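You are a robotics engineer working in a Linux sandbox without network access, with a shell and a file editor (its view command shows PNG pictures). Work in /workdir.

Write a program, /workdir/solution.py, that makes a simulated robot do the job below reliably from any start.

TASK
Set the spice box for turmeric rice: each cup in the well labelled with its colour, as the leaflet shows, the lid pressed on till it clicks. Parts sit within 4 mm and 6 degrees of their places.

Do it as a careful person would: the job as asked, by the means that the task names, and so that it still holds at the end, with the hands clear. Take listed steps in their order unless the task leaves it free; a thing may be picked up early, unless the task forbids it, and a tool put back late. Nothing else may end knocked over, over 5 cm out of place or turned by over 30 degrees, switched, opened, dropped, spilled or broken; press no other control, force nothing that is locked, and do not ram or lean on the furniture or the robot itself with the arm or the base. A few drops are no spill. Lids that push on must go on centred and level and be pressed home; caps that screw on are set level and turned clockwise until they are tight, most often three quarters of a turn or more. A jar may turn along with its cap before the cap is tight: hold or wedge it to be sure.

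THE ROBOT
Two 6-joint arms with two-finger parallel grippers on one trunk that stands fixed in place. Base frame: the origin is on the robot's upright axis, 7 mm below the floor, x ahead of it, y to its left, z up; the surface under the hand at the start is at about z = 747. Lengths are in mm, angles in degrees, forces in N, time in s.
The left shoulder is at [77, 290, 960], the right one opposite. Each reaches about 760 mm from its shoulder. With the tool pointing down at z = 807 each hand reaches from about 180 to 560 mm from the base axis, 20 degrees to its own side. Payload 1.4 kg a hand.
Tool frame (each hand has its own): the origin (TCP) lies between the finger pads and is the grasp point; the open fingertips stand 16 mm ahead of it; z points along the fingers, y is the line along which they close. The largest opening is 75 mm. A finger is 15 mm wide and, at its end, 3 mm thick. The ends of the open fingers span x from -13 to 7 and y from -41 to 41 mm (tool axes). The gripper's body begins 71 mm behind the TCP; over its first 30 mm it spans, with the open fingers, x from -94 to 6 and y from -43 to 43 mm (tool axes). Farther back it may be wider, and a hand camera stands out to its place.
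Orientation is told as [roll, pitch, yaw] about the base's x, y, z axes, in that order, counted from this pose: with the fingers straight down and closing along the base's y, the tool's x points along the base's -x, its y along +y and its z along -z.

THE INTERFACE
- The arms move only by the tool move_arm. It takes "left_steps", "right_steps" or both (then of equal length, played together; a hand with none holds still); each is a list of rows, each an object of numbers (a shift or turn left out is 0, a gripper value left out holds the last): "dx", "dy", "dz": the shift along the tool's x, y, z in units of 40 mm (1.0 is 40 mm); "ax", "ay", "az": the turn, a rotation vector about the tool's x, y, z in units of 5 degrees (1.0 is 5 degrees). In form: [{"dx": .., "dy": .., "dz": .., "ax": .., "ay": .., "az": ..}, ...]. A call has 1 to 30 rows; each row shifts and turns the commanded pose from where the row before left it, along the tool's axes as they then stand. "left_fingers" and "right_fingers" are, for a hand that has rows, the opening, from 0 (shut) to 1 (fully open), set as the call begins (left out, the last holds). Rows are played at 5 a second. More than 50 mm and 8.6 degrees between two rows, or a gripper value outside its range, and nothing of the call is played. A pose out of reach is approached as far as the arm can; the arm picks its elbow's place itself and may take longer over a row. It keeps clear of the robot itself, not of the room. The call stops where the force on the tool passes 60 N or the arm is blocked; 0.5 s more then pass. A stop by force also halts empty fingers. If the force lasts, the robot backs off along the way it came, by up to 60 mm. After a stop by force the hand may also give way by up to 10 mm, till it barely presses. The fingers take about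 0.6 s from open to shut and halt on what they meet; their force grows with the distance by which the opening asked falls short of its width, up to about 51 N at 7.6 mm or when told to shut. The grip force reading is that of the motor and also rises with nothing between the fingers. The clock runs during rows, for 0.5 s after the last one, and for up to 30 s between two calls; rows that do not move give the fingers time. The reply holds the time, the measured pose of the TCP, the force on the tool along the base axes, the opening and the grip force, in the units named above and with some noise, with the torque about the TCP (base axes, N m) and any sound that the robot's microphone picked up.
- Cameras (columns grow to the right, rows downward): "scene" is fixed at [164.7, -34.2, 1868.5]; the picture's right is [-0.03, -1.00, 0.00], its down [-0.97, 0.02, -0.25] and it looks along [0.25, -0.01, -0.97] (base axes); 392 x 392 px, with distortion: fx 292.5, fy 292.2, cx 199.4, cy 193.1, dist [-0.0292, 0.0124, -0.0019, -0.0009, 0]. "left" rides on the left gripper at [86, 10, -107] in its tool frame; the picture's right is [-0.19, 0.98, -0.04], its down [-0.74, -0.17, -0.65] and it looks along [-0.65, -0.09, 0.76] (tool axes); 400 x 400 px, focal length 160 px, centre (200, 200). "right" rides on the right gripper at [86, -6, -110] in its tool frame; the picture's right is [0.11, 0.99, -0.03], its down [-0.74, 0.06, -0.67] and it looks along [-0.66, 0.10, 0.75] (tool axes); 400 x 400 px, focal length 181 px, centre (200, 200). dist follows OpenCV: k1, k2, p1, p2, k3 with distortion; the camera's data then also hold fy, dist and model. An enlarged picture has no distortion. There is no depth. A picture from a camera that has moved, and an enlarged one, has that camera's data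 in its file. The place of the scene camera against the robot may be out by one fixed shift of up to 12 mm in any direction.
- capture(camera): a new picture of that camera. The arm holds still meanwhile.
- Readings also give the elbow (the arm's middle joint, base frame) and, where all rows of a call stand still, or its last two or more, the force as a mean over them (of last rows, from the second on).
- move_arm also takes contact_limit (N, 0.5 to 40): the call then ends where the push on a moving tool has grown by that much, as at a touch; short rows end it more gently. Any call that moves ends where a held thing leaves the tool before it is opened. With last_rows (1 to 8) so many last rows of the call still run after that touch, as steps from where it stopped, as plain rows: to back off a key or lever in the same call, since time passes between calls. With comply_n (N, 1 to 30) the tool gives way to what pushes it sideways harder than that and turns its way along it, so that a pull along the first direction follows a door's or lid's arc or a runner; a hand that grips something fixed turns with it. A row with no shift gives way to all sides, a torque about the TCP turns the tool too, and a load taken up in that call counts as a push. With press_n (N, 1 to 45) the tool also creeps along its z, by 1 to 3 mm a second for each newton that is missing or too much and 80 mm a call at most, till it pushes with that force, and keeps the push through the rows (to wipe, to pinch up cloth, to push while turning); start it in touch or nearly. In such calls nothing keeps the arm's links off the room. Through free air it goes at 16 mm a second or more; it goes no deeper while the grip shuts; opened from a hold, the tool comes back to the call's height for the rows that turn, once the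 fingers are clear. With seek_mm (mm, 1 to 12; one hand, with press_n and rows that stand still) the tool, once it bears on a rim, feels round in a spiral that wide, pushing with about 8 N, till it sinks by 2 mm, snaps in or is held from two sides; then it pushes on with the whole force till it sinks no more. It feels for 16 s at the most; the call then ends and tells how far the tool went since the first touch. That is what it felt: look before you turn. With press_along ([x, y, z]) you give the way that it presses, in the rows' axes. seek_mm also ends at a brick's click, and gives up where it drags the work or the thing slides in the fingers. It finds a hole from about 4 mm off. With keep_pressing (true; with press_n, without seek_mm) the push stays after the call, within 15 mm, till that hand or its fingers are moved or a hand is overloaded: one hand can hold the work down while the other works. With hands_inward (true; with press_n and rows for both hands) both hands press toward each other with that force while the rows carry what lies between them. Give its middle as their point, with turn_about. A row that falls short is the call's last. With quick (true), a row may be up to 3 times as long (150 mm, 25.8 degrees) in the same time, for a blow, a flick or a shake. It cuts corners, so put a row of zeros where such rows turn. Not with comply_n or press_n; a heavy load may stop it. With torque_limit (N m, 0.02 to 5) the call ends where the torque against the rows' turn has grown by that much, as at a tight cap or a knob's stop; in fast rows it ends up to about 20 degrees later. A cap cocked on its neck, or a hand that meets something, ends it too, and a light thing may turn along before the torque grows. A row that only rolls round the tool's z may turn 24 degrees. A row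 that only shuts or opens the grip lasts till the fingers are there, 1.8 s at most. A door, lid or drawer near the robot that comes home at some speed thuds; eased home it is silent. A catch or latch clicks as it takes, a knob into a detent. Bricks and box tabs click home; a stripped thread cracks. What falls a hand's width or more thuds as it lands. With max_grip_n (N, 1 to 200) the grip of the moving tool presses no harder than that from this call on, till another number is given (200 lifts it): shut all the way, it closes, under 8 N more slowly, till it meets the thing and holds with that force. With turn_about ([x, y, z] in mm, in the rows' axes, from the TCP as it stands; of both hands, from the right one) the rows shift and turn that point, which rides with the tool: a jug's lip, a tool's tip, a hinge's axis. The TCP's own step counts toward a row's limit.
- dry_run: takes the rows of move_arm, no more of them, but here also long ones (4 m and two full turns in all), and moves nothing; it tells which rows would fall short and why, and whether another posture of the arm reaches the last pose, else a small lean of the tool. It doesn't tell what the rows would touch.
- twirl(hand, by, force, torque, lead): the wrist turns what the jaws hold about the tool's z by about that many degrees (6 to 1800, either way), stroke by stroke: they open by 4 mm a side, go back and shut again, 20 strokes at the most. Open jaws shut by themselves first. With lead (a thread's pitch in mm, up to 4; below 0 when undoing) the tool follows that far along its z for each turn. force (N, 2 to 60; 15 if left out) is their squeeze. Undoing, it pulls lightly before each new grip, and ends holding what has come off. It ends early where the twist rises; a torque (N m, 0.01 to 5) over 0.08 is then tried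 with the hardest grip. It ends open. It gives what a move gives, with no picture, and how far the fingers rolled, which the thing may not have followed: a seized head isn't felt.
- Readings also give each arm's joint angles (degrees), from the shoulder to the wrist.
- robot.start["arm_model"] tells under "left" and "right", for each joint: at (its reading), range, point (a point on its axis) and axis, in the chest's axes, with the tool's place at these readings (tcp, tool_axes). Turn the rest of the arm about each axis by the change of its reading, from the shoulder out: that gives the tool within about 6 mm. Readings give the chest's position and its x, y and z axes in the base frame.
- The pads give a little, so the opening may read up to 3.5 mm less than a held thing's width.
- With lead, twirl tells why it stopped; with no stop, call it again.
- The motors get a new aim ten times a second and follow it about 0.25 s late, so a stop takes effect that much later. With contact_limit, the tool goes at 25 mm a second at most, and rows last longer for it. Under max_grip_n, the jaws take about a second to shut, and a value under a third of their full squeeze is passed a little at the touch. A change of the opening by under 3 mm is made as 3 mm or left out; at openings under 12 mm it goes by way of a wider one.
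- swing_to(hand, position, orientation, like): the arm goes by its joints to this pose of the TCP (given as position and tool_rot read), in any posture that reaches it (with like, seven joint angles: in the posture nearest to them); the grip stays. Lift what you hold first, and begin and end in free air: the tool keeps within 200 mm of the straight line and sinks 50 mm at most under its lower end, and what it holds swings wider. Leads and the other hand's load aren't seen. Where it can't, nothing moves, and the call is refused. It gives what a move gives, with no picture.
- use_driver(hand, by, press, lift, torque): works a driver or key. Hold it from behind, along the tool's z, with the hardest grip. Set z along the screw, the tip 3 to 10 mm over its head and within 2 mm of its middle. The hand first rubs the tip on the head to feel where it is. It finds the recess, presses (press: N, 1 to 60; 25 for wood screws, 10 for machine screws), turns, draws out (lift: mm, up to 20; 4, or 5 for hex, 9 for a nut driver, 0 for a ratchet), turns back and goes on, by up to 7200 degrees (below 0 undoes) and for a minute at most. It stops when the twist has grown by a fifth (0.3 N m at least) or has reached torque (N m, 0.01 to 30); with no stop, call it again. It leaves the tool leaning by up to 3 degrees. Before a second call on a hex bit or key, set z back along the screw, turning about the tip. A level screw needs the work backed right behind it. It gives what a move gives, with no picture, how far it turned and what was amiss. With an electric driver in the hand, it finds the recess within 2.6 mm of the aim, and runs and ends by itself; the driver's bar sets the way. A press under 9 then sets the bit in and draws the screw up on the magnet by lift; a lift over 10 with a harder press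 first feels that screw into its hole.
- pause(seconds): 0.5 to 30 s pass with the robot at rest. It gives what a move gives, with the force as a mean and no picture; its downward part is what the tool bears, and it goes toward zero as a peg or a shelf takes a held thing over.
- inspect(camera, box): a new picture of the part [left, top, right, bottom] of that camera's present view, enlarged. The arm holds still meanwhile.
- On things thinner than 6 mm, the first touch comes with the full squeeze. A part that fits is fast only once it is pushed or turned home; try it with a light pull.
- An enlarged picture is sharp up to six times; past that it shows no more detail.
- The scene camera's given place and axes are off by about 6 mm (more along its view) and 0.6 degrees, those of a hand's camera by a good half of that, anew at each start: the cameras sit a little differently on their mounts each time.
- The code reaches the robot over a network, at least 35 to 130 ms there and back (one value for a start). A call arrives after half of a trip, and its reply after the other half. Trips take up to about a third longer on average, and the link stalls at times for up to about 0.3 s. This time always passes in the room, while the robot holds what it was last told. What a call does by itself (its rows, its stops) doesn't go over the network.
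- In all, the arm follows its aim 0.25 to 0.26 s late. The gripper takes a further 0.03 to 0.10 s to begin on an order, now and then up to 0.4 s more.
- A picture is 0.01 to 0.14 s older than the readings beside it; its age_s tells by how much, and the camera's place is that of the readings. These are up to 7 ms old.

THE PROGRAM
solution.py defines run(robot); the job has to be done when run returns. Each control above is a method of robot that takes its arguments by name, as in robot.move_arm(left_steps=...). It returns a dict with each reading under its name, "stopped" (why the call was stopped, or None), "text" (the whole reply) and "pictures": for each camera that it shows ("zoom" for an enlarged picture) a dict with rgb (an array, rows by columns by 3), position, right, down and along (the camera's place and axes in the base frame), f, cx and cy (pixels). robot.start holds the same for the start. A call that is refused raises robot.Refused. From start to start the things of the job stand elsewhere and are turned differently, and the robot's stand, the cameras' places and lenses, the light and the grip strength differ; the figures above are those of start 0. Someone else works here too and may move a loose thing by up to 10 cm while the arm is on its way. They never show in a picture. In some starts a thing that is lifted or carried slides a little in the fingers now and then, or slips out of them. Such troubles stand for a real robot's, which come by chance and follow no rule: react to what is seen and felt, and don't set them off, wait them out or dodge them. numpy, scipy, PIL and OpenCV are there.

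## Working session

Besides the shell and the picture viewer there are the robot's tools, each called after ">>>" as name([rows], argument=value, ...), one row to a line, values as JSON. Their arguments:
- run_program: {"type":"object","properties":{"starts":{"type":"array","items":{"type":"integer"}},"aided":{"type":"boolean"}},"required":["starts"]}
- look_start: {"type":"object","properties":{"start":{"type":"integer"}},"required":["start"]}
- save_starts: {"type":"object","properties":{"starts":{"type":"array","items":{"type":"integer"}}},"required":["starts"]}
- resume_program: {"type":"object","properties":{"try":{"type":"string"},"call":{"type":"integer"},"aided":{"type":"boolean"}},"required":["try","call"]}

Start 0 reads:
time: 0.0
left_position: [302.8, 138.0, 974.5]
left_tool_rot: [-0.2, 0.1, -0.2]
left_contact_force: [0.1, 0.7, -0.2]
left_wrist_torque: [-0.02, 0.01, 0.03]
left_width: 75.1
left_grip_force: 0.1
left_joint angles: [29.3, 12.5, 0.0, 91.9, 75.6, 89.7, 29.2]
left_elbow: [127.3, 262.0, 1217.9]
right_position: [258.4, -469.6, 1000.8]
right_tool_rot: [-0.9, 0.0, -0.4]
right_contact_force: [0.0, 0.4, 0.2]
right_wrist_torque: [0.0, 0.02, 0.03]
right_width: 75.1
right_grip_force: 0.1
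right_joint angles: [-34.6, 4.9, 0.0, 94.7, 79.9, 90.7, -34.3]
right_elbow: [94.9, -324.0, 1223.2]
chest position: [-0.1, -0.1, 960.0]
chest axes: [[1.0, -0.0003, 0.0], [0.0003, 1.0, 0.0], [0.0, 0.0, 1.0]]
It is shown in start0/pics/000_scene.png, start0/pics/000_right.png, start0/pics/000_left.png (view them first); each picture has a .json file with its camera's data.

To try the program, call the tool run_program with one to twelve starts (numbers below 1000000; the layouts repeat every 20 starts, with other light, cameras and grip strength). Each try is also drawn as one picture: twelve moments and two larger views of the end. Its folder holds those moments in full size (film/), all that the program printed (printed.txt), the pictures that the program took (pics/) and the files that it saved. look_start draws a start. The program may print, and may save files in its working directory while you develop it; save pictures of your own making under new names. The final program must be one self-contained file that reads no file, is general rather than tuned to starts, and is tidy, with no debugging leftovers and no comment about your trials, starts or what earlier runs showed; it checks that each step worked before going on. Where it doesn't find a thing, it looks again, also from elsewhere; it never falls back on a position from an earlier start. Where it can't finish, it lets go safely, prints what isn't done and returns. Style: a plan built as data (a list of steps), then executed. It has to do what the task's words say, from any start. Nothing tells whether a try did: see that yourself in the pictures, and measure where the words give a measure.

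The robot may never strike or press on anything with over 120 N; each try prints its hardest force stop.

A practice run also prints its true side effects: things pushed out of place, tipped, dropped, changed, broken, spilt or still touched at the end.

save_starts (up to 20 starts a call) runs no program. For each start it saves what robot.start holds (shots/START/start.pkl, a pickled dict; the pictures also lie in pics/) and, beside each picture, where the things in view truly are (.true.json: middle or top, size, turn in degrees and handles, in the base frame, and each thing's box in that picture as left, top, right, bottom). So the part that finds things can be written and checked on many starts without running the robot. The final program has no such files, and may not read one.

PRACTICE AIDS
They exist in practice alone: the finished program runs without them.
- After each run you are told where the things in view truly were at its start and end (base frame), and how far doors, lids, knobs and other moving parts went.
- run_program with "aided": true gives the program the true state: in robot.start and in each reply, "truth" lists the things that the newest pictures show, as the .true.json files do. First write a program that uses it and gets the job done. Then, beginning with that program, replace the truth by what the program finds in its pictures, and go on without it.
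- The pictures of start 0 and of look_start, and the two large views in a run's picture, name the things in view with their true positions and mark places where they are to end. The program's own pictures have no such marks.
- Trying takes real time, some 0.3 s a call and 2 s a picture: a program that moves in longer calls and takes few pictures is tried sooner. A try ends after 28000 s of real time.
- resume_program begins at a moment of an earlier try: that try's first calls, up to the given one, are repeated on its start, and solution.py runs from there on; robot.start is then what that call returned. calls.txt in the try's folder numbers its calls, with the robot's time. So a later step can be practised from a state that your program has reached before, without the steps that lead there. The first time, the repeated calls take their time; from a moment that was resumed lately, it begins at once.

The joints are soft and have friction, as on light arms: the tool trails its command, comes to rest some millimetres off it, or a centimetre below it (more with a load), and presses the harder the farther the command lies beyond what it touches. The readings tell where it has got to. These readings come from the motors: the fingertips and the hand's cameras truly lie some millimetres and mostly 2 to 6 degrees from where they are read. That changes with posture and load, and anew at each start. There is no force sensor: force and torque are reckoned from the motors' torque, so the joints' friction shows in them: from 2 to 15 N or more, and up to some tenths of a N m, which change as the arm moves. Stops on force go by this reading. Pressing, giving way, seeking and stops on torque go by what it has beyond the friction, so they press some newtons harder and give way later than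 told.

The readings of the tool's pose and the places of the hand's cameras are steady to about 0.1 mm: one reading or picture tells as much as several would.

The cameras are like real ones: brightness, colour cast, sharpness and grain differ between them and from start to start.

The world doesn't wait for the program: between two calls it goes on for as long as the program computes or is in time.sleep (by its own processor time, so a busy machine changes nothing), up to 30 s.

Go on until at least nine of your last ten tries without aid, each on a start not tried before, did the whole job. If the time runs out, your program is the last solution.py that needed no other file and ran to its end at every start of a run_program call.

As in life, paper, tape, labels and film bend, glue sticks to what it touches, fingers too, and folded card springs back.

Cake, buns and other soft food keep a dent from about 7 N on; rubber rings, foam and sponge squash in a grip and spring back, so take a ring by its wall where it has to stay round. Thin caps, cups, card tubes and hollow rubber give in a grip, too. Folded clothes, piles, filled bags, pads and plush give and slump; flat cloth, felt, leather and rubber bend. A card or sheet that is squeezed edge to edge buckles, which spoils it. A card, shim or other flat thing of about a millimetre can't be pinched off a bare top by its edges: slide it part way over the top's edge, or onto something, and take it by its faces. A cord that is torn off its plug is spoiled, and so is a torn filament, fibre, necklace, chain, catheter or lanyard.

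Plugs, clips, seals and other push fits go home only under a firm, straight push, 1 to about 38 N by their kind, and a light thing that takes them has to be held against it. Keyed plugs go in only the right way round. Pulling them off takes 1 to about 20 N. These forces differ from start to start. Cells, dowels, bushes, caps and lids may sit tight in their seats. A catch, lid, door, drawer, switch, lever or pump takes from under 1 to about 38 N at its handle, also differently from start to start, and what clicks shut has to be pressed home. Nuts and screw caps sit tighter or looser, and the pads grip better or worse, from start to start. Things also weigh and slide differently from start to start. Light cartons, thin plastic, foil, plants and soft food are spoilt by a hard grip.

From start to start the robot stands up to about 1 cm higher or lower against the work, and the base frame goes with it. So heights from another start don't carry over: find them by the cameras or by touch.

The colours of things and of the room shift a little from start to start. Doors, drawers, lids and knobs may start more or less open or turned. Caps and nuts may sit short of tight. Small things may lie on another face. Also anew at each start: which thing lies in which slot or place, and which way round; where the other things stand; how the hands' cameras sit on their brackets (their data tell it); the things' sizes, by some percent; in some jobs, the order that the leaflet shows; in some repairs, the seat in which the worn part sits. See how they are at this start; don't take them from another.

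```bash
cd /workdir; ls -laR . | head -50; cat start0/pics/*.json; nproc; free -g; python3 -c "import cv2, scipy, numpy; print(cv2.__version__, scipy.__version__, numpy.__version__)"
```

```text
.:
total 16
drwxr-xr-x  4 agent agent 4096 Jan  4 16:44 .
drwxr-xr-x 22 root  root  4096 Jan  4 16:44 ..
drwxr-xr-x  2 agent agent 4096 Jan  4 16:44 pics
drwxr-xr-x  3 agent agent 4096 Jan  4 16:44 start0

./pics:
total 8
drwxr-xr-x 2 agent agent 4096 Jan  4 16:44 .
drwxr-xr-x 4 agent agent 4096 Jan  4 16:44 ..

./start0:
total 12
drwxr-xr-x 3 agent agent 4096 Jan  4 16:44 .
drwxr-xr-x 4 agent agent 4096 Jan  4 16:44 ..
drwxr-xr-x 2 agent agent 4096 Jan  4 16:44 pics

./start0/pics:
total 652
drwxr-xr-x 2 agent agent   4096 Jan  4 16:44 .
drwxr-xr-x 3 agent agent   4096 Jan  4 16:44 ..
-rw-r--r-- 1 agent agent    196 Jan  1  1970 000_left.json
-rw-r--r-- 1 agent agent 209017 Jan  1  1970 000_left.png
-rw-r--r-- 1 agent agent    196 Jan  1  1970 000_right.json
-rw-r--r-- 1 agent agent 231696 Jan  1  1970 000_right.png
-rw-r--r-- 1 agent agent    274 Jan  1  1970 000_scene.json
-rw-r--r-- 1 agent agent 199353 Jan  1  1970 000_scene.png
{"position": [217.7, 148.3, 1082.7], "right": [0.1908, 0.981, 0.0372], "down": [0.7368, -0.1682, 0.6549], "along": [0.6486, -0.0975, -0.7549], "f": 160.5, "cx": 200.0, "cy": 200.0, "age_s": 0.127}{"position": [171.7, -473.5, 1110.8], "right": [-0.0996, 0.9949, 0.0145], "down": [0.7431, 0.0648, 0.666], "along": [0.6617, 0.0771, -0.7458], "f": 181.1, "cx": 200.0, "cy": 200.0, "age_s": 0.134}{"position": [164.7, -34.2, 1868.5], "right": [-0.0258, -0.9997, 0.0], "down": [-0.9677, 0.0249, -0.251], "along": [0.2509, -0.0065, -0.968], "f": 292.5, "cx": 199.4, "cy": 193.1, "fy": 292.2, "dist": [-0.0292, 0.0124, -0.0019, -0.0009, 0], "model": "radial", "age_s":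 0.13}2
               total        used        free      shared  buff/cache   available
Mem:               3           0           3           0           0           3
Swap:              0           0           0
4.12.0 1.16.1 2.3.5
```

View /workdir/start0/pics/000_scene.png

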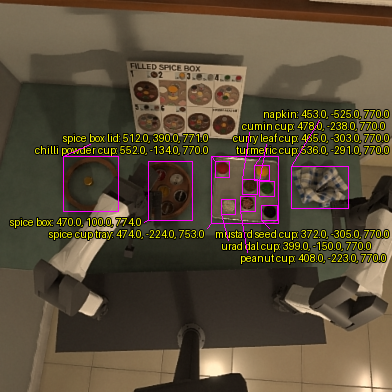

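View /workdir/start0/pics/000_right.png

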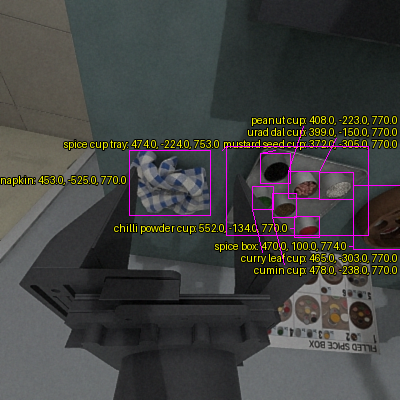

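View /workdir/start0/pics/000_left.png

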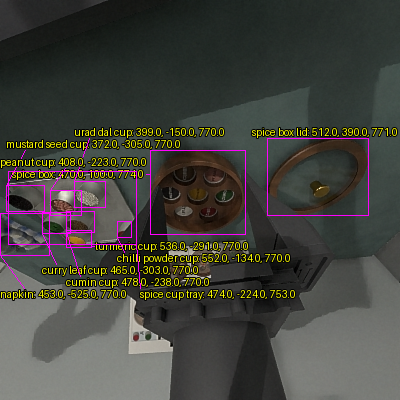

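>>> save_starts(starts=[0,1,2,3,4,5,6,7,8,9,10,11,12,13,14,15,16,17,18,19])

```text
shots/0: start.pkl, pics/000_scene.true.json, pics/000_right.true.json, pics/000_left.true.json
shots/1: start.pkl, pics/000_scene.true.json, pics/000_right.true.json, pics/000_left.true.json
shots/2: start.pkl, pics/000_scene.true.json, pics/000_right.true.json, pics/000_left.true.json
shots/3: start.pkl, pics/000_scene.true.json, pics/000_right.true.json, pics/000_left.true.json
shots/4: start.pkl, pics/000_scene.true.json, pics/000_right.true.json, pics/000_left.true.json
shots/5: start.pkl, pics/000_scene.true.json, pics/000_right.true.json, pics/000_left.true.json
shots/6: start.pkl, pics/000_scene.true.json, pics/000_right.true.json, pics/000_left.true.json
shots/7: start.pkl, pics/000_scene.true.json, pics/000_right.true.json, pics/000_left.true.json
shots/8: start.pkl, pics/000_scene.true.json, pics/000_right.true.json, pics/000_left.true.json
shots/9: start.pkl, pics/000_scene.true.json, pics/000_right.true.json, pics/000_left.true.json
shots/10: start.pkl, pics/000_scene.true.json, pics/000_right.true.json, pics/000_left.true.json
shots/11: start.pkl, pics/000_scene.true.json, pics/000_right.true.json, pics/000_left.true.json
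shots/12: start.pkl, pics/000_scene.true.json, pics/000_right.true.json, pics/000_left.true.json
shots/13: start.pkl, pics/000_scene.true.json, pics/000_right.true.json, pics/000_left.true.json
shots/14: start.pkl, pics/000_scene.true.json, pics/000_right.true.json, pics/000_left.true.json
shots/15: start.pkl, pics/000_scene.true.json, pics/000_right.true.json, pics/000_left.true.json
shots/16: start.pkl, pics/000_scene.true.json, pics/000_right.true.json, pics/000_left.true.json
shots/17: start.pkl, pics/000_scene.true.json, pics/000_right.true.json, pics/000_left.true.json
shots/18: start.pkl, pics/000_scene.true.json, pics/000_right.true.json, pics/000_left.true.json
shots/19: start.pkl, pics/000_scene.true.json, pics/000_right.true.json, pics/000_left.true.json
```

```bash
cd /workdir; ls -R . | head -40
```

```text
.:
pics
shots
start0

./pics:

./shots:
0
1
10
11
12
13
14
15
16
17
18
19
2
3
4
5
6
7
8
9

./shots/0:
pics
start.pkl

./shots/0/pics:
000_left.json
000_left.png
000_left.true.json
000_right.json
000_right.png
000_right.true.json
```

```bash
cd /workdir; cat shots/0/pics/000_scene.true.json; echo; python3 -c "
import pickle
d=pickle.load(open('shots/0/start.pkl','rb'))
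for k,v in d.items():
    if k=='pictures':
        for c,p in v.items(): print(c,{a:(b if a!='rgb' else (b.shape,b.dtype)) for a,b in p.items()})
    else: print(k,':',v)
"
```

```text
{"time_s": 0.0, "things": [{"name": "spice box", "centre": [470.0, 100.0, 774.0], "size": [224.0, 224.0, 54.0], "yaw": 162.0, "tilt": 0, "foot_top_z": [747.0, 801.0], "box": [148, 161, 192, 220]}, {"name": "turmeric cup", "centre": [536.0, -291.0, 770.0], "size": [52.0, 52.0, 38.0], "yaw": -16.0, "tilt": 0, "foot_top_z": [751.0, 788.0], "box": [254, 165, 269, 180]}, {"name": "mustard seed cup", "centre": [372.0, -305.0, 770.0], "size": [52.0, 52.0, 38.0], "yaw": -117.0, "tilt": 0, "foot_top_z": [751.0, 788.0], "box": [261, 205, 277, 220]}, {"name": "urad dal cup", "centre": [399.0, -150.0, 770.0], "size": [52.0, 52.0, 38.0], "yaw": 58.0, "tilt": 0, "foot_top_z": [751.0, 788.0], "box": [221, 199, 235, 214]}, {"name": "chilli powder cup", "centre": [552.0, -134.0, 770.0], "size": [52.0, 52.0, 38.0], "yaw": -146.0, "tilt": 0, "foot_top_z": [751.0, 788.0], "box": [215, 161, 229, 177]}, {"name": "curry leaf cup", "centre": [465.0, -303.0, 770.0], "size": [52.0, 52.0, 38.0], "yaw": 169.0, "tilt": 0, "foot_top_z": [751.0, 788.0], "box": [259, 181, 274, 196]}, {"name": "peanut cup", "centre": [408.0, -223.0, 770.0], "size": [52.0, 52.0, 38.0], "yaw": 163.0, "tilt": 0, "foot_top_z": [751.0, 788.0], "box": [240, 196, 255, 211]}, {"name": "cumin cup", "centre": [478.0, -238.0, 770.0], "size": [52.0, 52.0, 38.0], "yaw": 161.0, "tilt": 0, "foot_top_z": [751.0, 788.0], "box": [242, 179, 257, 194]}, {"name": "spice box lid", "centre": [512.0, 390.0, 771.0], "size": [224.0, 224.0, 47.0], "yaw": 80.0, "tilt": 0, "foot_top_z": [747.0, 794.0], "box": [63, 156, 118, 211]}, {"name": "napkin", "centre": [453.0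, -525.0, 770.0], "corners": [[410.0, -454.0, 748.0], [385.0, -594.0, 752.0], [539.0, -592.0, 764.0], [543.0, -418.0, 748.0]], "top_z": 817.0, "own_corners": [[456.0, -507.0, 748.0], [431.0, -623.0, 755.0], [466.0, -644.0, 748.0], [543.0, -418.0, 748.0]], "lies_open": 0.3, "box": [291, 166, 348, 208]}, {"name": "spice cup tray", "centre": [474.0, -224.0, 753.0], "size": [258.0, 258.0, 11.0], "yaw": -97.0, "tilt": 0, "foot_top_z": [747.0, 758.0], "box": [211, 156, 278, 223]}]}
stopped : None
text : time: 0.0
left_position: [302.8, 138.0, 974.5]
left_tool_rot: [-0.2, 0.1, -0.2]
left_contact_force: [0.1, 0.7, -0.2]
left_wrist_torque: [-0.02, 0.01, 0.03]
left_width: 75.1
left_grip_force: 0.1
left_joint angles: [29.3, 12.5, 0.0, 91.9, 75.6, 89.7, 29.2]
left_elbow: [127.3, 262.0, 1217.9]
right_position: [258.4, -469.6, 1000.8]
right_tool_rot: [-0.9, 0.0, -0.4]
right_contact_force: [0.0, 0.4, 0.2]
right_wrist_torque: [0.0, 0.02, 0.03]
right_width: 75.1
right_grip_force: 0.1
right_joint angles: [-34.6, 4.9, 0.0, 94.7, 79.9, 90.7, -34.3]
right_elbow: [94.9, -324.0, 1223.2]
chest position: [-0.1, -0.1, 960.0]
chest axes: [[1.0, -0.0003, 0.0], [0.0003, 1.0, 0.0], [0.0, 0.0, 1.0]]
time : 0.0
left_position : [302.8, 138.0, 974.5]
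left_tool_rot : [-0.2, 0.1, -0.2]
left_contact_force : [0.1, 0.7, -0.2]
left_wrist_torque : [-0.02, 0.01, 0.03]
left_width : 75.1
left_grip_force : 0.1
left_joint angles : [29.3, 12.5, 0.0, 91.9, 75.6, 89.7, 29.2]
left_elbow : [127.3, 262.0, 1217.9]
right_position : [258.4, -469.6, 1000.8]
right_tool_rot : [-0.9, 0.0, -0.4]
right_contact_force : [0.0, 0.4, 0.2]
right_wrist_torque : [0.0, 0.02, 0.03]
right_width : 75.1
right_grip_force : 0.1
right_joint angles : [-34.6, 4.9, 0.0, 94.7, 79.9, 90.7, -34.3]
right_elbow : [94.9, -324.0, 1223.2]
chest position : [-0.1, -0.1, 960.0]
chest axes : [[1.0, -0.0003, 0.0], [0.0003, 1.0, 0.0], [0.0, 0.0, 1.0]]
scene {'position': array([ 164.7,  -34.2, 1868.5]), 'right': array([-0.0258, -0.9997,  0.    ]), 'down': array([-0.9677,  0.0249, -0.251 ]), 'along': array([ 0.2509, -0.0065, -0.968 ]), 'f': 292.5, 'cx': 199.4, 'cy': 193.1, 'fy': 292.2, 'dist': array([-0.0292,  0.0124, -0.0019, -0.0009,  0.    ]), 'model': 'radial', 'age_s': 0.13, 'rgb': ((392, 392, 3), dtype('uint8'))}
right {'position': array([ 171.7, -473.5, 1110.8]), 'right': array([-0.0996,  0.9949,  0.0145]), 'down': array([0.7431, 0.0648, 0.666 ]), 'along': array([ 0.6617,  0.0771, -0.7458]), 'f': 181.1, 'cx': 200.0, 'cy': 200.0, 'age_s': 0.134, 'rgb': ((400, 400, 3), dtype('uint8'))}
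left {'position': array([ 217.7,  148.3, 1082.7]), 'right': array([0.1908, 0.981 , 0.0372]), 'down': array([ 0.7368, -0.1682,  0.6549]), 'along': array([ 0.6486, -0.0975, -0.7549]), 'f': 160.5, 'cx': 200.0, 'cy': 200.0, 'age_s': 0.127, 'rgb': ((400, 400, 3), dtype('uint8'))}
arm_model : {'left': {'at': [29.33, 12.54, 0.0, 91.91, 75.58, 89.75, 29.16], 'range': [[-148.0, 173.0], [-88.0, 118.0], [0.0, 0.0], [2.0, 175.0], [-88.0, 88.0], [2.0, 178.0], [-118.0, 118.0]], 'point': [[60.0, 300.0, -40.9], [77.4, 290.2, 0.0], [77.4, 290.2, 0.0], [127.4, 262.1, 257.7], [347.3, 138.5, 254.7], [381.7, 119.2, 180.6], [347.2, 138.4, 145.4]], 'axis': [[0.0, 0.0, -1.0], [0.4899, 0.8718, 0.0], [0.0, 0.0, 0.0], [0.4899, 0.8718, 0.0], [0.4899, 0.8718, 0.0], [0.8718, -0.4899, -0.0005], [0.0026, 0.0036, 1.0]], 'slides': [False, False, False, False, False, False, False], 'tcp': [302.8, 138.1, 14.5], 'tool_axes': [[-1.0, 0.0031, 0.0025], [0.0031, 1.0, -0.0036], [-0.0026, -0.0036, -1.0]]}, 'right': {'at': [-34.62, 4.94, 0.0, 94.69, 79.91, 90.73, -34.27], 'range': [[-148.0, 173.0], [-88.0, 118.0], [0.0, 0.0], [2.0, 175.0], [-88.0, 88.0], [2.0, 178.0], [-118.0, 118.0]], 'point': [[60.0, -300.0, -40.9], [76.5, -311.3, 0.0], [76.5, -311.3, 0.0], [95.2, -324.2, 263.0], [302.2, -467.2, 281.2], [335.2, -490.0, 207.5], [302.7, -468.0, 171.9]], 'axis': [[0.0, 0.0, 1.0], [0.5681, 0.823, 0.0], [0.0, 0.0, 0.0], [0.5681, 0.823, 0.0], [0.5681, 0.823, 0.0], [-0.823, 0.568, -0.008], [-0.0006, -0.015, -0.9999]], 'slides': [False, False, False, False, False, False, False], 'tcp': [258.6, -469.7, 40.9], 'tool_axes': [[-1.0, 0.0061, 0.0005], [0.0061, 0.9999, -0.015], [-0.0006, -0.015, -0.9999]]}}
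```

```bash
cd /workdir; python3 -c "
import json
for s in range(20):
    t=json.load(open(f'shots/{s}/pics/000_scene.true.json'))
    print(s)
    it = t if isinstance(t,list) else t.get('things',t)
    for x in it: print('   ',{k:v for k,v in x.items() if k!='box'})
" | head -80
python3 -c "
from PIL import Image
W=Image.new('RGB',(392*5,260*4))
for s in range(20):
    im=Image.open(f'/workdir/shots/{s}/pics/000_scene.png').crop((0,30,392,290))
    W.paste(im,((s%5)*392,(s//5)*260))
W.save('/workdir/pics/all_scene.png')
"
```

```text
0
    {'name': 'spice box', 'centre': [470.0, 100.0, 774.0], 'size': [224.0, 224.0, 54.0], 'yaw': 162.0, 'tilt': 0, 'foot_top_z': [747.0, 801.0]}
    {'name': 'turmeric cup', 'centre': [536.0, -291.0, 770.0], 'size': [52.0, 52.0, 38.0], 'yaw': -16.0, 'tilt': 0, 'foot_top_z': [751.0, 788.0]}
    {'name': 'mustard seed cup', 'centre': [372.0, -305.0, 770.0], 'size': [52.0, 52.0, 38.0], 'yaw': -117.0, 'tilt': 0, 'foot_top_z': [751.0, 788.0]}
    {'name': 'urad dal cup', 'centre': [399.0, -150.0, 770.0], 'size': [52.0, 52.0, 38.0], 'yaw': 58.0, 'tilt': 0, 'foot_top_z': [751.0, 788.0]}
    {'name': 'chilli powder cup', 'centre': [552.0, -134.0, 770.0], 'size': [52.0, 52.0, 38.0], 'yaw': -146.0, 'tilt': 0, 'foot_top_z': [751.0, 788.0]}
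    {'name': 'curry leaf cup', 'centre': [465.0, -303.0, 770.0], 'size': [52.0, 52.0, 38.0], 'yaw': 169.0, 'tilt': 0, 'foot_top_z': [751.0, 788.0]}
    {'name': 'peanut cup', 'centre': [408.0, -223.0, 770.0], 'size': [52.0, 52.0, 38.0], 'yaw': 163.0, 'tilt': 0, 'foot_top_z': [751.0, 788.0]}
    {'name': 'cumin cup', 'centre': [478.0, -238.0, 770.0], 'size': [52.0, 52.0, 38.0], 'yaw': 161.0, 'tilt': 0, 'foot_top_z': [751.0, 788.0]}
    {'name': 'spice box lid', 'centre': [512.0, 390.0, 771.0], 'size': [224.0, 224.0, 47.0], 'yaw': 80.0, 'tilt': 0, 'foot_top_z': [747.0, 794.0]}
    {'name': 'napkin', 'centre': [453.0, -525.0, 770.0], 'corners': [[410.0, -454.0, 748.0], [385.0, -594.0, 752.0], [539.0, -592.0, 764.0], [543.0, -418.0, 748.0]], 'top_z': 817.0, 'own_corners': [[456.0, -507.0, 748.0], [431.0, -623.0, 755.0], [466.0, -644.0, 748.0], [543.0, -418.0, 748.0]], 'lies_open': 0.3}
    {'name': 'spice cup tray', 'centre': [474.0, -224.0, 753.0], 'size': [258.0, 258.0, 11.0], 'yaw': -97.0, 'tilt': 0, 'foot_top_z': [747.0, 758.0]}
1
    {'name': 'spice box', 'centre': [456.0, 39.0, 773.0], 'size': [223.0, 223.0, 54.0], 'yaw': 97.0, 'tilt': 0, 'foot_top_z': [746.0, 800.0]}
    {'name': 'turmeric cup', 'centre': [593.0, -215.0, 769.0], 'size': [52.0, 52.0, 38.0], 'yaw': 9.0, 'tilt': 0, 'foot_top_z': [750.0, 788.0]}
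    {'name': 'mustard seed cup', 'centre': [483.0, -258.0, 769.0], 'size': [52.0, 52.0, 38.0], 'yaw': -135.0, 'tilt': 0, 'foot_top_z': [750.0, 788.0]}
    {'name': 'urad dal cup', 'centre': [416.0, -177.0, 769.0], 'size': [52.0, 52.0, 38.0], 'yaw': -173.0, 'tilt': 0, 'foot_top_z': [750.0, 788.0]}
    {'name': 'chilli powder cup', 'centre': [395.0, -336.0, 769.0], 'size': [52.0, 52.0, 38.0], 'yaw': -45.0, 'tilt': 0, 'foot_top_z': [750.0, 788.0]}
    {'name': 'curry leaf cup', 'centre': [465.0, -353.0, 769.0], 'size': [52.0, 52.0, 38.0], 'yaw': 166.0, 'tilt': 0, 'foot_top_z': [750.0, 788.0]}
    {'name': 'peanut cup', 'centre': [415.0, -241.0, 769.0], 'size': [52.0, 52.0, 38.0], 'yaw': 45.0, 'tilt': 0, 'foot_top_z': [750.0, 788.0]}
    {'name': 'cumin cup', 'centre': [576.0, -341.0, 769.0], 'size': [52.0, 52.0, 38.0], 'yaw': 159.0, 'tilt': 0, 'foot_top_z': [750.0, 788.0]}
    {'name': 'spice box lid', 'centre': [560.0, 361.0, 769.0], 'size': [223.0, 223.0, 47.0], 'yaw': -109.0, 'tilt': 0, 'foot_top_z': [746.0, 793.0]}
    {'name': 'napkin', 'centre': [433.0, -545.0, 769.0], 'corners': [[391.0, -472.0, 747.0], [363.0, -612.0, 751.0], [518.0, -613.0, 763.0], [525.0, -439.0, 747.0]], 'top_z': 816.0, 'own_corners': [[436.0, -526.0, 747.0], [409.0, -642.0, 754.0], [443.0, -663.0, 747.0], [525.0, -439.0, 747.0]], 'lies_open': 0.3}
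    {'name': 'spice cup tray', 'centre': [494.0, -265.0, 752.0], 'size': [248.0, 248.0, 12.0], 'yaw': -100.0, 'tilt': 0, 'foot_top_z': [746.0, 758.0]}
2
    {'name': 'spice box', 'centre': [435.0, 93.0, 761.0], 'size': [226.0, 226.0, 55.0], 'yaw': -62.0, 'tilt': 0, 'foot_top_z': [734.0, 788.0]}
    {'name': 'turmeric cup', 'centre': [646.0, -194.0, 756.0], 'size': [53.0, 53.0, 38.0], 'yaw': -19.0, 'tilt': 0, 'foot_top_z': [737.0, 775.0]}
    {'name': 'mustard seed cup', 'centre': [476.0, -271.0, 756.0], 'size': [53.0, 53.0, 38.0], 'yaw': 10.0, 'tilt': 0, 'foot_top_z': [737.0, 775.0]}
    {'name': 'urad dal cup', 'centre': [537.0, -192.0, 756.0], 'size': [53.0, 53.0, 38.0], 'yaw': 111.0, 'tilt': 0, 'foot_top_z': [737.0, 775.0]}
    {'name': 'chilli powder cup', 'centre': [455.0, -209.0, 756.0], 'size': [53.0, 53.0, 38.0], 'yaw': 156.0, 'tilt': 0, 'foot_top_z': [737.0, 775.0]}
    {'name': 'curry leaf cup', 'centre': [573.0, -252.0, 756.0], 'size': [53.0, 53.0, 38.0], 'yaw': -37.0, 'tilt': 0, 'foot_top_z': [737.0, 775.0]}
    {'name': 'peanut cup', 'centre': [423.0, -130.0, 756.0], 'size': [53.0, 53.0, 38.0], 'yaw': 93.0, 'tilt': 0, 'foot_top_z': [737.0, 775.0]}
    {'name': 'cumin cup', 'centre': [575.0, -60.0, 756.0], 'size': [53.0, 53.0, 38.0], 'yaw': -117.0, 'tilt': 0, 'foot_top_z': [737.0, 775.0]}
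    {'name': 'spice box lid', 'centre': [488.0, 387.0, 757.0], 'size': [226.0, 226.0, 47.0], 'yaw': 97.0, 'tilt': 0, 'foot_top_z': [734.0, 781.0]}
    {'name': 'napkin', 'centre': [537.0, -446.0, 757.0], 'corners': [[480.0, -385.0, 734.0], [483.0, -527.0, 739.0], [634.0, -495.0, 751.0], [604.0, -324.0, 734.0]], 'top_z': 803.0, 'own_corners': [[536.0, -428.0, 734.0], [534.0, -547.0, 742.0], [572.0, -560.0, 734.0], [604.0, -324.0, 734.0]], 'lies_open': 0.3}
3
    {'name': 'spice box', 'centre': [470.0, 71.0, 762.0], 'size': [216.0, 216.0, 52.0], 'yaw': -51.0, 'tilt': 0, 'foot_top_z': [736.0, 788.0]}
    {'name': 'turmeric cup', 'centre': [580.0, -331.0, 758.0], 'size': [50.0, 50.0, 36.0], 'yaw': -173.0, 'tilt': 0, 'foot_top_z': [740.0, 776.0]}
    {'name': 'mustard seed cup', 'centre': [505.0, -219.0, 758.0], 'size': [50.0, 50.0, 36.0], 'yaw': -24.0, 'tilt': 0, 'foot_top_z': [740.0, 776.0]}
    {'name': 'urad dal cup', 'centre': [439.0, -225.0, 758.0], 'size': [50.0, 50.0, 36.0], 'yaw': -94.0, 'tilt': 0, 'foot_top_z': [740.0, 776.0]}
    {'name': 'chilli powder cup', 'centre': [440.0, -306.0, 758.0], 'size': [50.0, 50.0, 36.0], 'yaw': 11.0, 'tilt': 0, 'foot_top_z': [740.0, 776.0]}
    {'name': 'curry leaf cup', 'centre': [469.0, -145.0, 758.0], 'size': [50.0, 50.0, 36.0], 'yaw': 53.0, 'tilt': 0, 'foot_top_z': [740.0, 776.0]}
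    {'name': 'peanut cup', 'centre': [599.0, -174.0, 758.0], 'size': [50.0, 50.0, 36.0], 'yaw': 144.0, 'tilt': 0, 'foot_top_z': [740.0, 776.0]}
    {'name': 'cumin cup', 'centre': [507.0, -293.0, 758.0], 'size': [50.0, 50.0, 36.0], 'yaw': 84.0, 'tilt': 0, 'foot_top_z': [740.0, 776.0]}
    {'name': 'spice box lid', 'centre': [569.0, 380.0, 758.0], 'size': [216.0, 216.0, 45.0], 'yaw': -102.0, 'tilt': 0, 'foot_top_z': [736.0, 781.0]}
    {'name': 'napkin', 'centre': [490.0, -523.0, 759.0], 'corners': [[443.0, -454.0, 736.0], [424.0, -595.0, 741.0], [578.0, -586.0, 753.0], [574.0, -412.0, 736.0]], 'top_z': 805.0, 'own_corners': [[492.0, -504.0, 736.0], [472.0, -622.0, 744.0], [507.0, -641.0, 736.0], [574.0, -412.0, 736.0]], 'lies_open': 0.3}
    {'name': 'spice cup tray', 'centre': [528.0, -230.0, 742.0], 'size': [264.0, 264.0, 12.0], 'yaw': -101.0, 'tilt': 0, 'foot_top_z': [736.0, 748.0]}
4
    {'name': 'spice box', 'centre': [416.0, 198.0, 768.0], 'size': [203.0, 203.0, 49.0], 'yaw': 143.0, 'tilt': 0, 'foot_top_z': [743.0, 793.0]}
    {'name': 'turmeric cup', 'centre': [552.0, -116.0, 764.0], 'size': [47.0, 47.0, 34.0], 'yaw': -22.0, 'tilt': 0, 'foot_top_z': [747.0, 781.0]}
    {'name': 'mustard seed cup', 'centre': [474.0, -2.0, 764.0], 'size': [47.0, 47.0, 34.0], 'yaw': 53.0, 'tilt': 0, 'foot_top_z': [747.0, 781.0]}
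    {'name': 'urad dal cup', 'centre': [640.0, -185.0, 764.0], 'size': [47.0, 47.0, 34.0], 'yaw': -136.0, 'tilt': 0, 'foot_top_z': [747.0, 781.0]}
    {'name': 'chilli powder cup', 'centre': [614.0, 17.0, 764.0], 'size': [47.0, 47.0, 34.0], 'yaw': 8.0, 'tilt': 0, 'foot_top_z': [747.0, 781.0]}
    {'name': 'curry leaf cup', 'centre': [488.0, -168.0, 764.0], 'size': [47.0, 47.0, 34.0], 'yaw': -125.0, 'tilt': 0, 'foot_top_z': [747.0, 781.0]}
    {'name': 'peanut cup', 'centre': [491.0, -93.0, 764.0], 'size': [47.0, 47.0, 34.0], 'yaw': -89.0, 'tilt': 0, 'foot_top_z': [747.0, 781.0]}
    {'name': 'cumin cup', 'centre': [553.0, -183.0, 764.0], 'size': [47.0, 47.0, 34.0], 'yaw': -5.0, 'tilt': 0, 'foot_top_z': [747.0, 781.0]}
    {'name': 'spice box lid', 'centre': [382.0, 533.0, 765.0], 'size': [203.0, 203.0, 43.0], 'yaw': -54.0, 'tilt': 0, 'foot_top_z': [743.0, 786.0]}
    {'name': 'napkin', 'centre': [631.0, -369.0, 766.0], 'corners': [[566.0, -317.0, 744.0], [591.0, -457.0, 748.0], [735.0, -402.0, 760.0], [678.0, -238.0, 744.0]], 'top_z': 813.0, 'own_corners': [[628.0, -351.0, 744.0], [644.0, -469.0, 752.0], [683.0, -476.0, 744.0], [678.0, -238.0, 744.0]], 'lies_open': 0.3}
    {'name': 'spice box leaflet', 'centre': [770.0, 252.0, 876.0], 'size': [420.0, 193.0, 265.0], 'yaw': -80.0, 'tilt': 0, 'foot_top_z': [743.0, 1009.0]}
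5
    {'name': 'spice box', 'centre': [466.0, 34.0, 758.0], 'size': [205.0, 205.0, 50.0], 'yaw': -38.0, 'tilt': 0, 'foot_top_z': [733.0, 783.0]}
    {'name': 'turmeric cup', 'centre': [513.0, -267.0, 754.0], 'size': [48.0, 48.0, 34.0], 'yaw': 57.0, 'tilt': 0, 'foot_top_z': [737.0, 772.0]}
    {'name': 'mustard seed cup', 'centre': [512.0, -349.0, 754.0], 'size': [48.0, 48.0, 34.0], 'yaw': 67.0, 'tilt': 0, 'foot_top_z': [737.0, 772.0]}
    {'name': 'urad dal cup', 'centre': [421.0, -277.0, 754.0], 'size': [48.0, 48.0, 34.0], 'yaw': -39.0, 'tilt': 0, 'foot_top_z': [737.0, 772.0]}
    {'name': 'chilli powder cup', 'centre': [412.0, -196.0, 754.0], 'size': [48.0, 48.0, 34.0], 'yaw': -21.0, 'tilt': 0, 'foot_top_z': [737.0, 772.0]}
    {'name': 'curry leaf cup', 'centre': [570.0, -381.0, 754.0], 'size': [48.0, 48.0, 34.0], 'yaw': 126.0, 'tilt': 0, 'foot_top_z': [737.0, 772.0]}
    {'name': 'peanut cup', 'centre': [565.0, -189.0, 754.0], 'size': [48.0, 48.0, 34.0], 'yaw': 33.0, 'tilt': 0, 'foot_top_z': [737.0, 772.0]}
    {'name': 'cumin cup', 'centre': [396.0, -341.0, 754.0], 'size': [48.0, 48.0, 34.0], 'yaw': 115.0, 'tilt': 0, 'foot_top_z': [737.0, 772.0]}
    {'name': 'spice box lid', 'centre': [561.0, 341.0, 755.0], 'size': [205.0, 205.0, 43.0], 'yaw': 62.0, 'tilt': 0, 'foot_top_z': [733.0, 776.0]}
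    {'name': 'napkin', 'centre': [424.0, -537.0, 756.0], 'corners': [[385.0, -463.0, 734.0], [351.0, -601.0, 738.0], [505.0, -609.0, 750.0], [520.0, -436.0, 734.0]], 'top_z': 803.0, 'own_corners': [[428.0, -518.0, 734.0], [395.0, -633.0, 742.0], [428.0, -655.0, 734.0], [520.0, -436.0, 734.0]], 'lies_open': 0.3}
    {'name': 'spice cup tray', 'centre': [498.0, -273.0, 739.0], 'size': [271.0, 271.0, 12.0], 'yaw': -94.0, 'tilt': 0, 'foot_top_z': [733.0, 745.0]}
6
    {'name': 'spice box', 'centre': [537.0, 84.0, 775.0], 'size': [212.0, 212.0, 52.0], 'yaw': 176.0, 'tilt': 0, 'foot_top_z': [749.0, 801.0]}
    {'name': 'turmeric cup', 'centre': [513.0, -320.0, 771.0], 'size': [50.0, 50.0, 36.0], 'yaw': 119.0, 'tilt': 0, 'foot_top_z': [753.0, 789.0]}
    {'name': 'mustard seed cup', 'centre': [606.0, -305.0, 771.0], 'size': [50.0, 50.0, 36.0], 'yaw': 21.0, 'tilt': 0, 'foot_top_z': [753.0, 789.0]}
    {'name': 'urad dal cup', 'centre': [454.0, -262.0, 771.0], 'size': [50.0, 50.0, 36.0], 'yaw': 31.0, 'tilt': 0, 'foot_top_z': [753.0, 789.0]}
    {'name': 'chilli powder cup', 'centre': [600.0, -178.0, 771.0], 'size': [50.0, 50.0, 36.0], 'yaw': 126.0, 'tilt': 0, 'foot_top_z': [753.0, 789.0]}
    {'name': 'curry leaf cup', 'centre': [435.0, -331.0, 771.0], 'size': [50.0, 50.0, 36.0], 'yaw': 50.0, 'tilt': 0, 'foot_top_z': [753.0, 789.0]}
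    {'name': 'peanut cup', 'centre': [540.0, -239.0, 771.0], 'size': [50.0, 50.0, 36.0], 'yaw': -124.0, 'tilt': 0, 'foot_top_z': [753.0, 789.0]}
    {'name': 'cumin cup', 'centre': [457.0, -174.0, 771.0], 'size': [50.0, 50.0, 36.0], 'yaw': 16.0, 'tilt': 0, 'foot_top_z': [753.0, 789.0]}Traceback (most recent call last):
  File "<string>", line 7, in <module>
    for x in it: print('   ',{k:v for k,v in x.items() if k!='box'})
                 ~~~~~^^^^^^^^^^^^^^^^^^^^^^^^^^^^^^^^^^^^^^^^^^^^^^
BrokenPipeError: [Errno 32] Broken pipe
```

View /workdir/pics/all_scene.png

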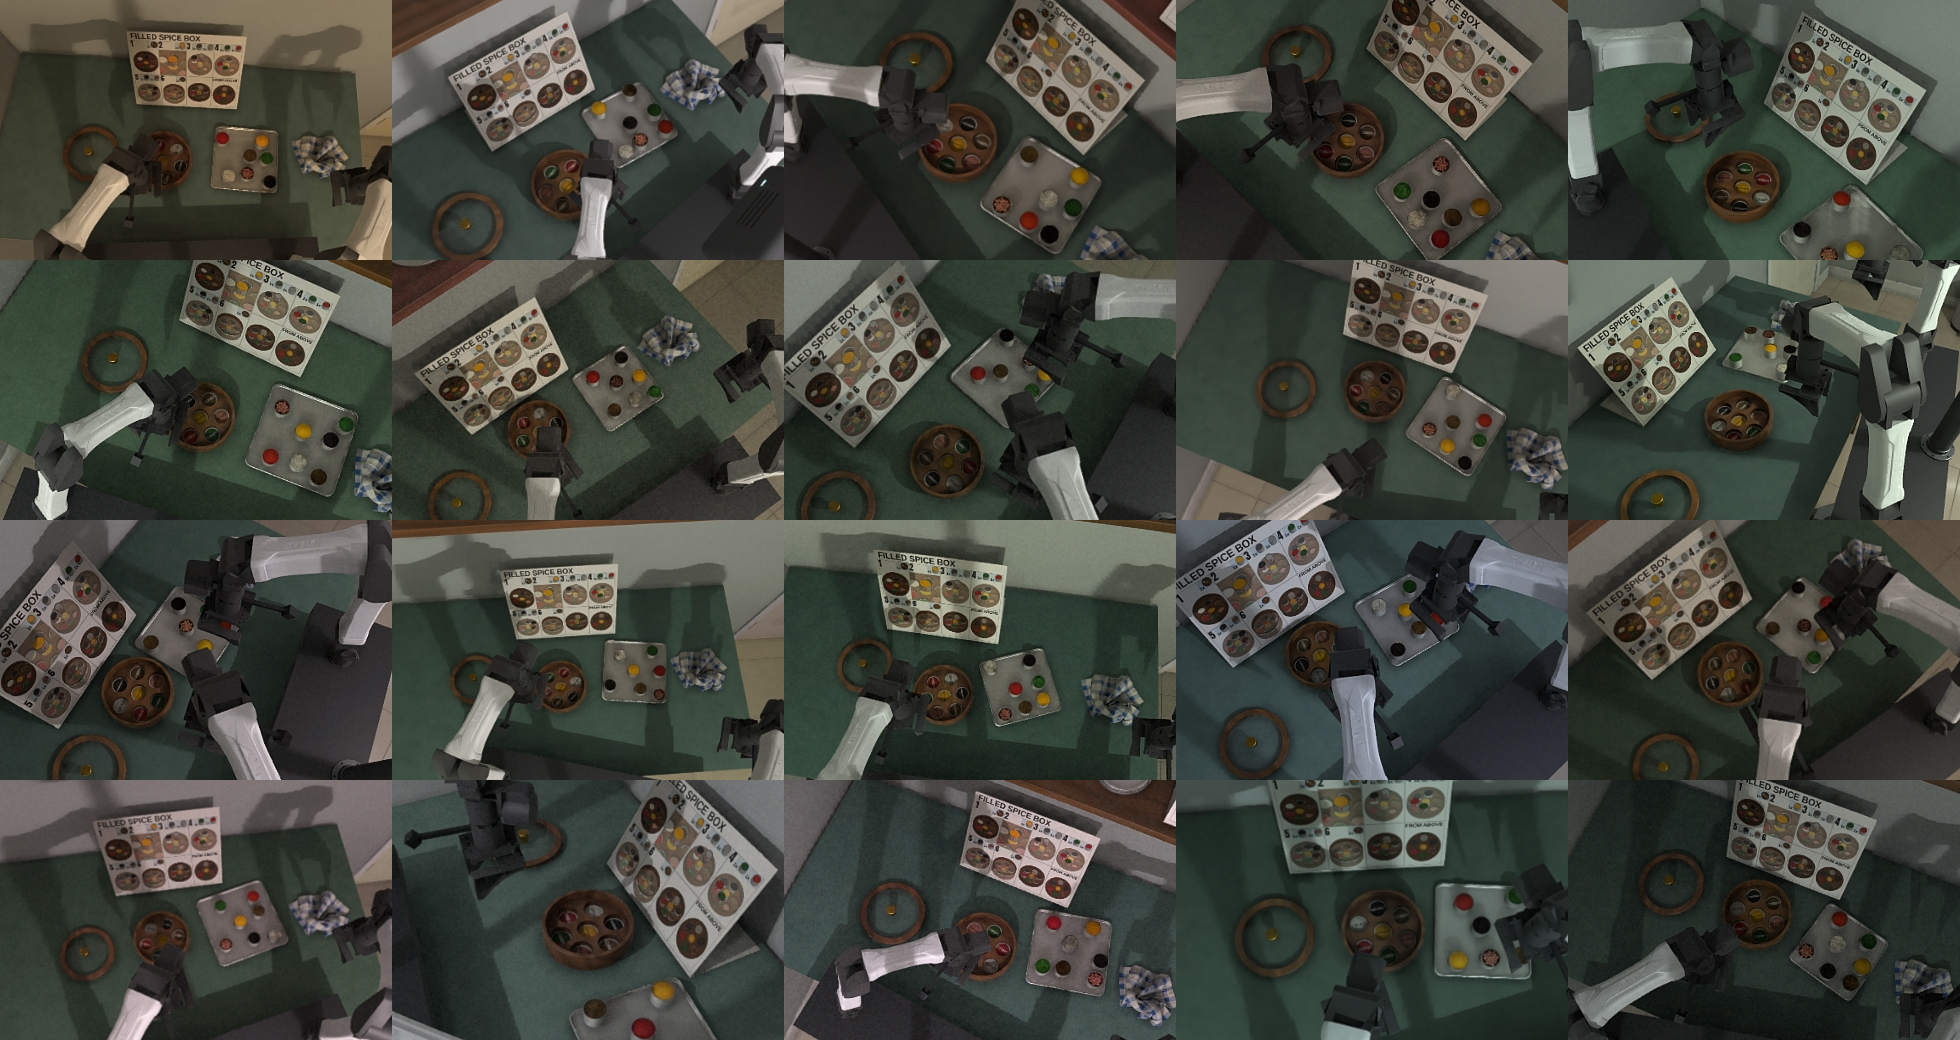

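```bash
cd /workdir; cat > tab.py <<'E'
import json,pickle,numpy as np
for s in range(20):
    T={}
    for c in ['scene','left','right']:
        for x in json.load(open(f'shots/{s}/pics/000_{c}.true.json'))['things']: T[x['name']]=x
    d=pickle.load(open(f'shots/{s}/start.pkl','rb'))
    b=T['spice box'];l=T.get('spice box lid');t=T.get('spice cup tray')
    cups=np.array([x['centre'] for n,x in T.items() if n.endswith(' cup')])
    D=np.linalg.norm(cups[:,None]-cups[None],axis=2)+np.eye(len(cups))*999
    print(s,'box',b['centre'],b['size'][0],b['yaw'],b['foot_top_z'],'lid',l['centre'][:2],'tray',t['centre'][:2],t['size'][0],'n',len(cups),'cup',T['turmeric cup']['size'],'mind %.0f'%D.min(), 'leaf',T.get('spice box leaflet',{}).get('centre'))
    rs=np.array([60,-300]);ls=np.array([60,300])
    print('    R->box %.0f L->box %.0f L->lid %.0f R->cups %.0f..%.0f L->cups %.0f..%.0f'%(np.linalg.norm(b['centre'][:2]-rs),np.linalg.norm(b['centre'][:2]-ls),np.linalg.norm(l['centre'][:2]-ls),np.linalg.norm(cups[:,:2]-rs,axis=1).min(),np.linalg.norm(cups[:,:2]-rs,axis=1).max(),np.linalg.norm(cups[:,:2]-ls,axis=1).min(),np.linalg.norm(cups[:,:2]-ls,axis=1).max()), 'chest',d['chest position'],d['left_position'],d['right_position'], set(T)-{n for n in T if 'cup' in n or 'box' in n})
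    p=d['pictures']; print('    cam',p['scene']['position'],p['scene']['f'],p['scene']['rgb'].shape,p['scene']['model'],p['left']['f'],p['right']['f'],p['left']['rgb'].shape, 'dist' in p['left'], d['arm_model']['left']['point'][0], d['arm_model']['right']['point'][0])
E
python3 tab.py
cat > solution.py <<'E'
def run(robot):
    r=robot.inspect(camera="scene",box=[122,50,252,145])
    print({k:v for k,v in r['pictures']['zoom'].items() if k!='rgb'}, r['pictures']['zoom']['rgb'].shape)
    print(r['text'])
    r=robot.inspect(camera="scene",box=[122,55,187,110])
    r=robot.inspect(camera="scene",box=[182,55,247,110])
    r=robot.inspect(camera="scene",box=[128,95,193,145])
    r=robot.inspect(camera="scene",box=[182,95,247,145])
    r=robot.inspect(camera="scene",box=[208,153,283,228])
    r=robot.inspect(camera="left",box=[145,140,250,245])
    r=robot.inspect(camera="left",box=[262,125,372,235])
    r=robot.inspect(camera="right",box=[245,135,360,250])
    print({k:v for k,v in r['pictures']['zoom'].items() if k!='rgb'}, r['pictures']['zoom']['rgb'].shape)
    print(r['text'])
E
```

```text
0 box [470.0, 100.0, 774.0] 224.0 162.0 [747.0, 801.0] lid [512.0, 390.0] tray [474.0, -224.0] 258.0 n 7 cup [52.0, 52.0, 38.0] mind 66 leaf None
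    R->box 573 L->box 456 L->lid 461 R->cups 312..519 L->cups 563..759 chest [-0.1, -0.1, 960.0] [302.8, 138.0, 974.5] [258.4, -469.6, 1000.8] {'napkin'}
    cam [ 164.7  -34.2 1868.5] 292.5 (392, 392, 3) radial 160.5 181.1 (400, 400, 3) False [60.0, 300.0, -40.9] [60.0, -300.0, -40.9]
1 box [456.0, 39.0, 773.0] 223.0 97.0 [746.0, 800.0] lid [560.0, 361.0] tray [494.0, -265.0] 248.0 n 7 cup [52.0, 52.0, 38.0] mind 64 leaf None
    R->box 521 L->box 474 L->lid 504 R->cups 337..540 L->cups 595..823 chest [-0.1, 0.1, 959.9] [271.6, 44.9, 974.2] [238.8, -494.4, 972.7] {'napkin'}
    cam [  24.8  285.5 2157. ] 457.5 (392, 392, 3) radial 162.7 168.8 (400, 400, 3) False [60.0, 300.0, -40.9] [60.0, -300.0, -40.9]Traceback (most recent call last):
  File "/workdir/tab.py", line 10, in <module>
    print(s,'box',b['centre'],b['size'][0],b['yaw'],b['foot_top_z'],'lid',l['centre'][:2],'tray',t['centre'][:2],t['size'][0],'n',len(cups),'cup',T['turmeric cup']['size'],'mind %.0f'%D.min(), 'leaf',T.get('spice box leaflet',{}).get('centre'))
                                                                                                 ~^^^^^^^^^^
TypeError: 'NoneType' object is not subscriptable
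```

>>> run_program(starts=[0], aided=true)

```text
start 0: the program ran to its end; ended at 1 s after 9 calls; force stops 0; side effects: none; picture: runs/002_start0/film.png
truly, at the start (base frame, mm): spice box middle [470.0, 100.0, 774.0], turned 162.0 degrees; turmeric cup middle [536.0, -291.0, 770.0], turned -16.0 degrees; mustard seed cup middle [372.0, -305.0, 770.0], turned -117.0 degrees; urad dal cup middle [399.0, -150.0, 770.0], turned 58.0 degrees; chilli powder cup middle [552.0, -134.0, 770.0], turned -146.0 degrees; curry leaf cup middle [465.0, -303.0, 770.0], turned 169.0 degrees; peanut cup middle [408.0, -223.0, 770.0], turned 163.0 degrees; cumin cup middle [478.0, -238.0, 770.0], turned 161.0 degrees; spice box lid middle [512.0, 390.0, 771.0], turned 80.0 degrees; napkin middle [453.0, -525.0, 770.0], its own corners [[456.0, -507.0, 748.0], [431.0, -623.0, 755.0], [466.0, -644.0, 748.0], [543.0, -418.0, 748.0]], 30% lying open; spice cup tray middle [474.0, -224.0, 753.0], turned -97.0 degrees
truly, at the end (base frame, mm): spice box middle [470.0, 100.0, 774.0], turned 162.0 degrees; turmeric cup middle [536.0, -291.0, 770.0], turned -16.0 degrees; mustard seed cup middle [372.0, -305.0, 770.0], turned -117.0 degrees; urad dal cup middle [399.0, -150.0, 770.0], turned 58.0 degrees; chilli powder cup middle [552.0, -134.0, 770.0], turned -146.0 degrees; curry leaf cup middle [465.0, -303.0, 770.0], turned 169.0 degrees; peanut cup middle [408.0, -223.0, 770.0], turned 163.0 degrees; cumin cup middle [478.0, -238.0, 770.0], turned 161.0 degrees; spice box lid middle [512.0, 390.0, 771.0], turned 80.0 degrees; napkin middle [453.0, -525.0, 770.0], its own corners [[456.0, -507.0, 748.0], [431.0, -623.0, 755.0], [466.0, -644.0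, 748.0], [543.0, -418.0, 748.0]], 30% lying open; spice cup tray middle [474.0, -224.0, 753.0], turned -97.0 degrees
{'position': array([ 164.7,  -34.2, 1868.5]), 'right': array([-0.0258, -0.9997,  0.    ]), 'down': array([-0.9677,  0.0249, -0.251 ]), 'along': array([ 0.2509, -0.0065, -0.968 ]), 'f': 876.9, 'cx': 233.0, 'cy': 483.7, 'age_s': 0.113} (392, 392, 3)
3.00 times; it has an f, cx and cy of its own
{'position': array([ 171.8, -473.5, 1110.8]), 'right': array([-0.0999,  0.9949,  0.0143]), 'down': array([0.7433, 0.065 , 0.6658]), 'along': array([ 0.6615,  0.0771, -0.746 ]), 'f': 629.8, 'cx': -156.5, 'cy': 226.1, 'age_s': 0.119} (400, 400, 3)
3.48 times; it has an f, cx and cy of its own
```

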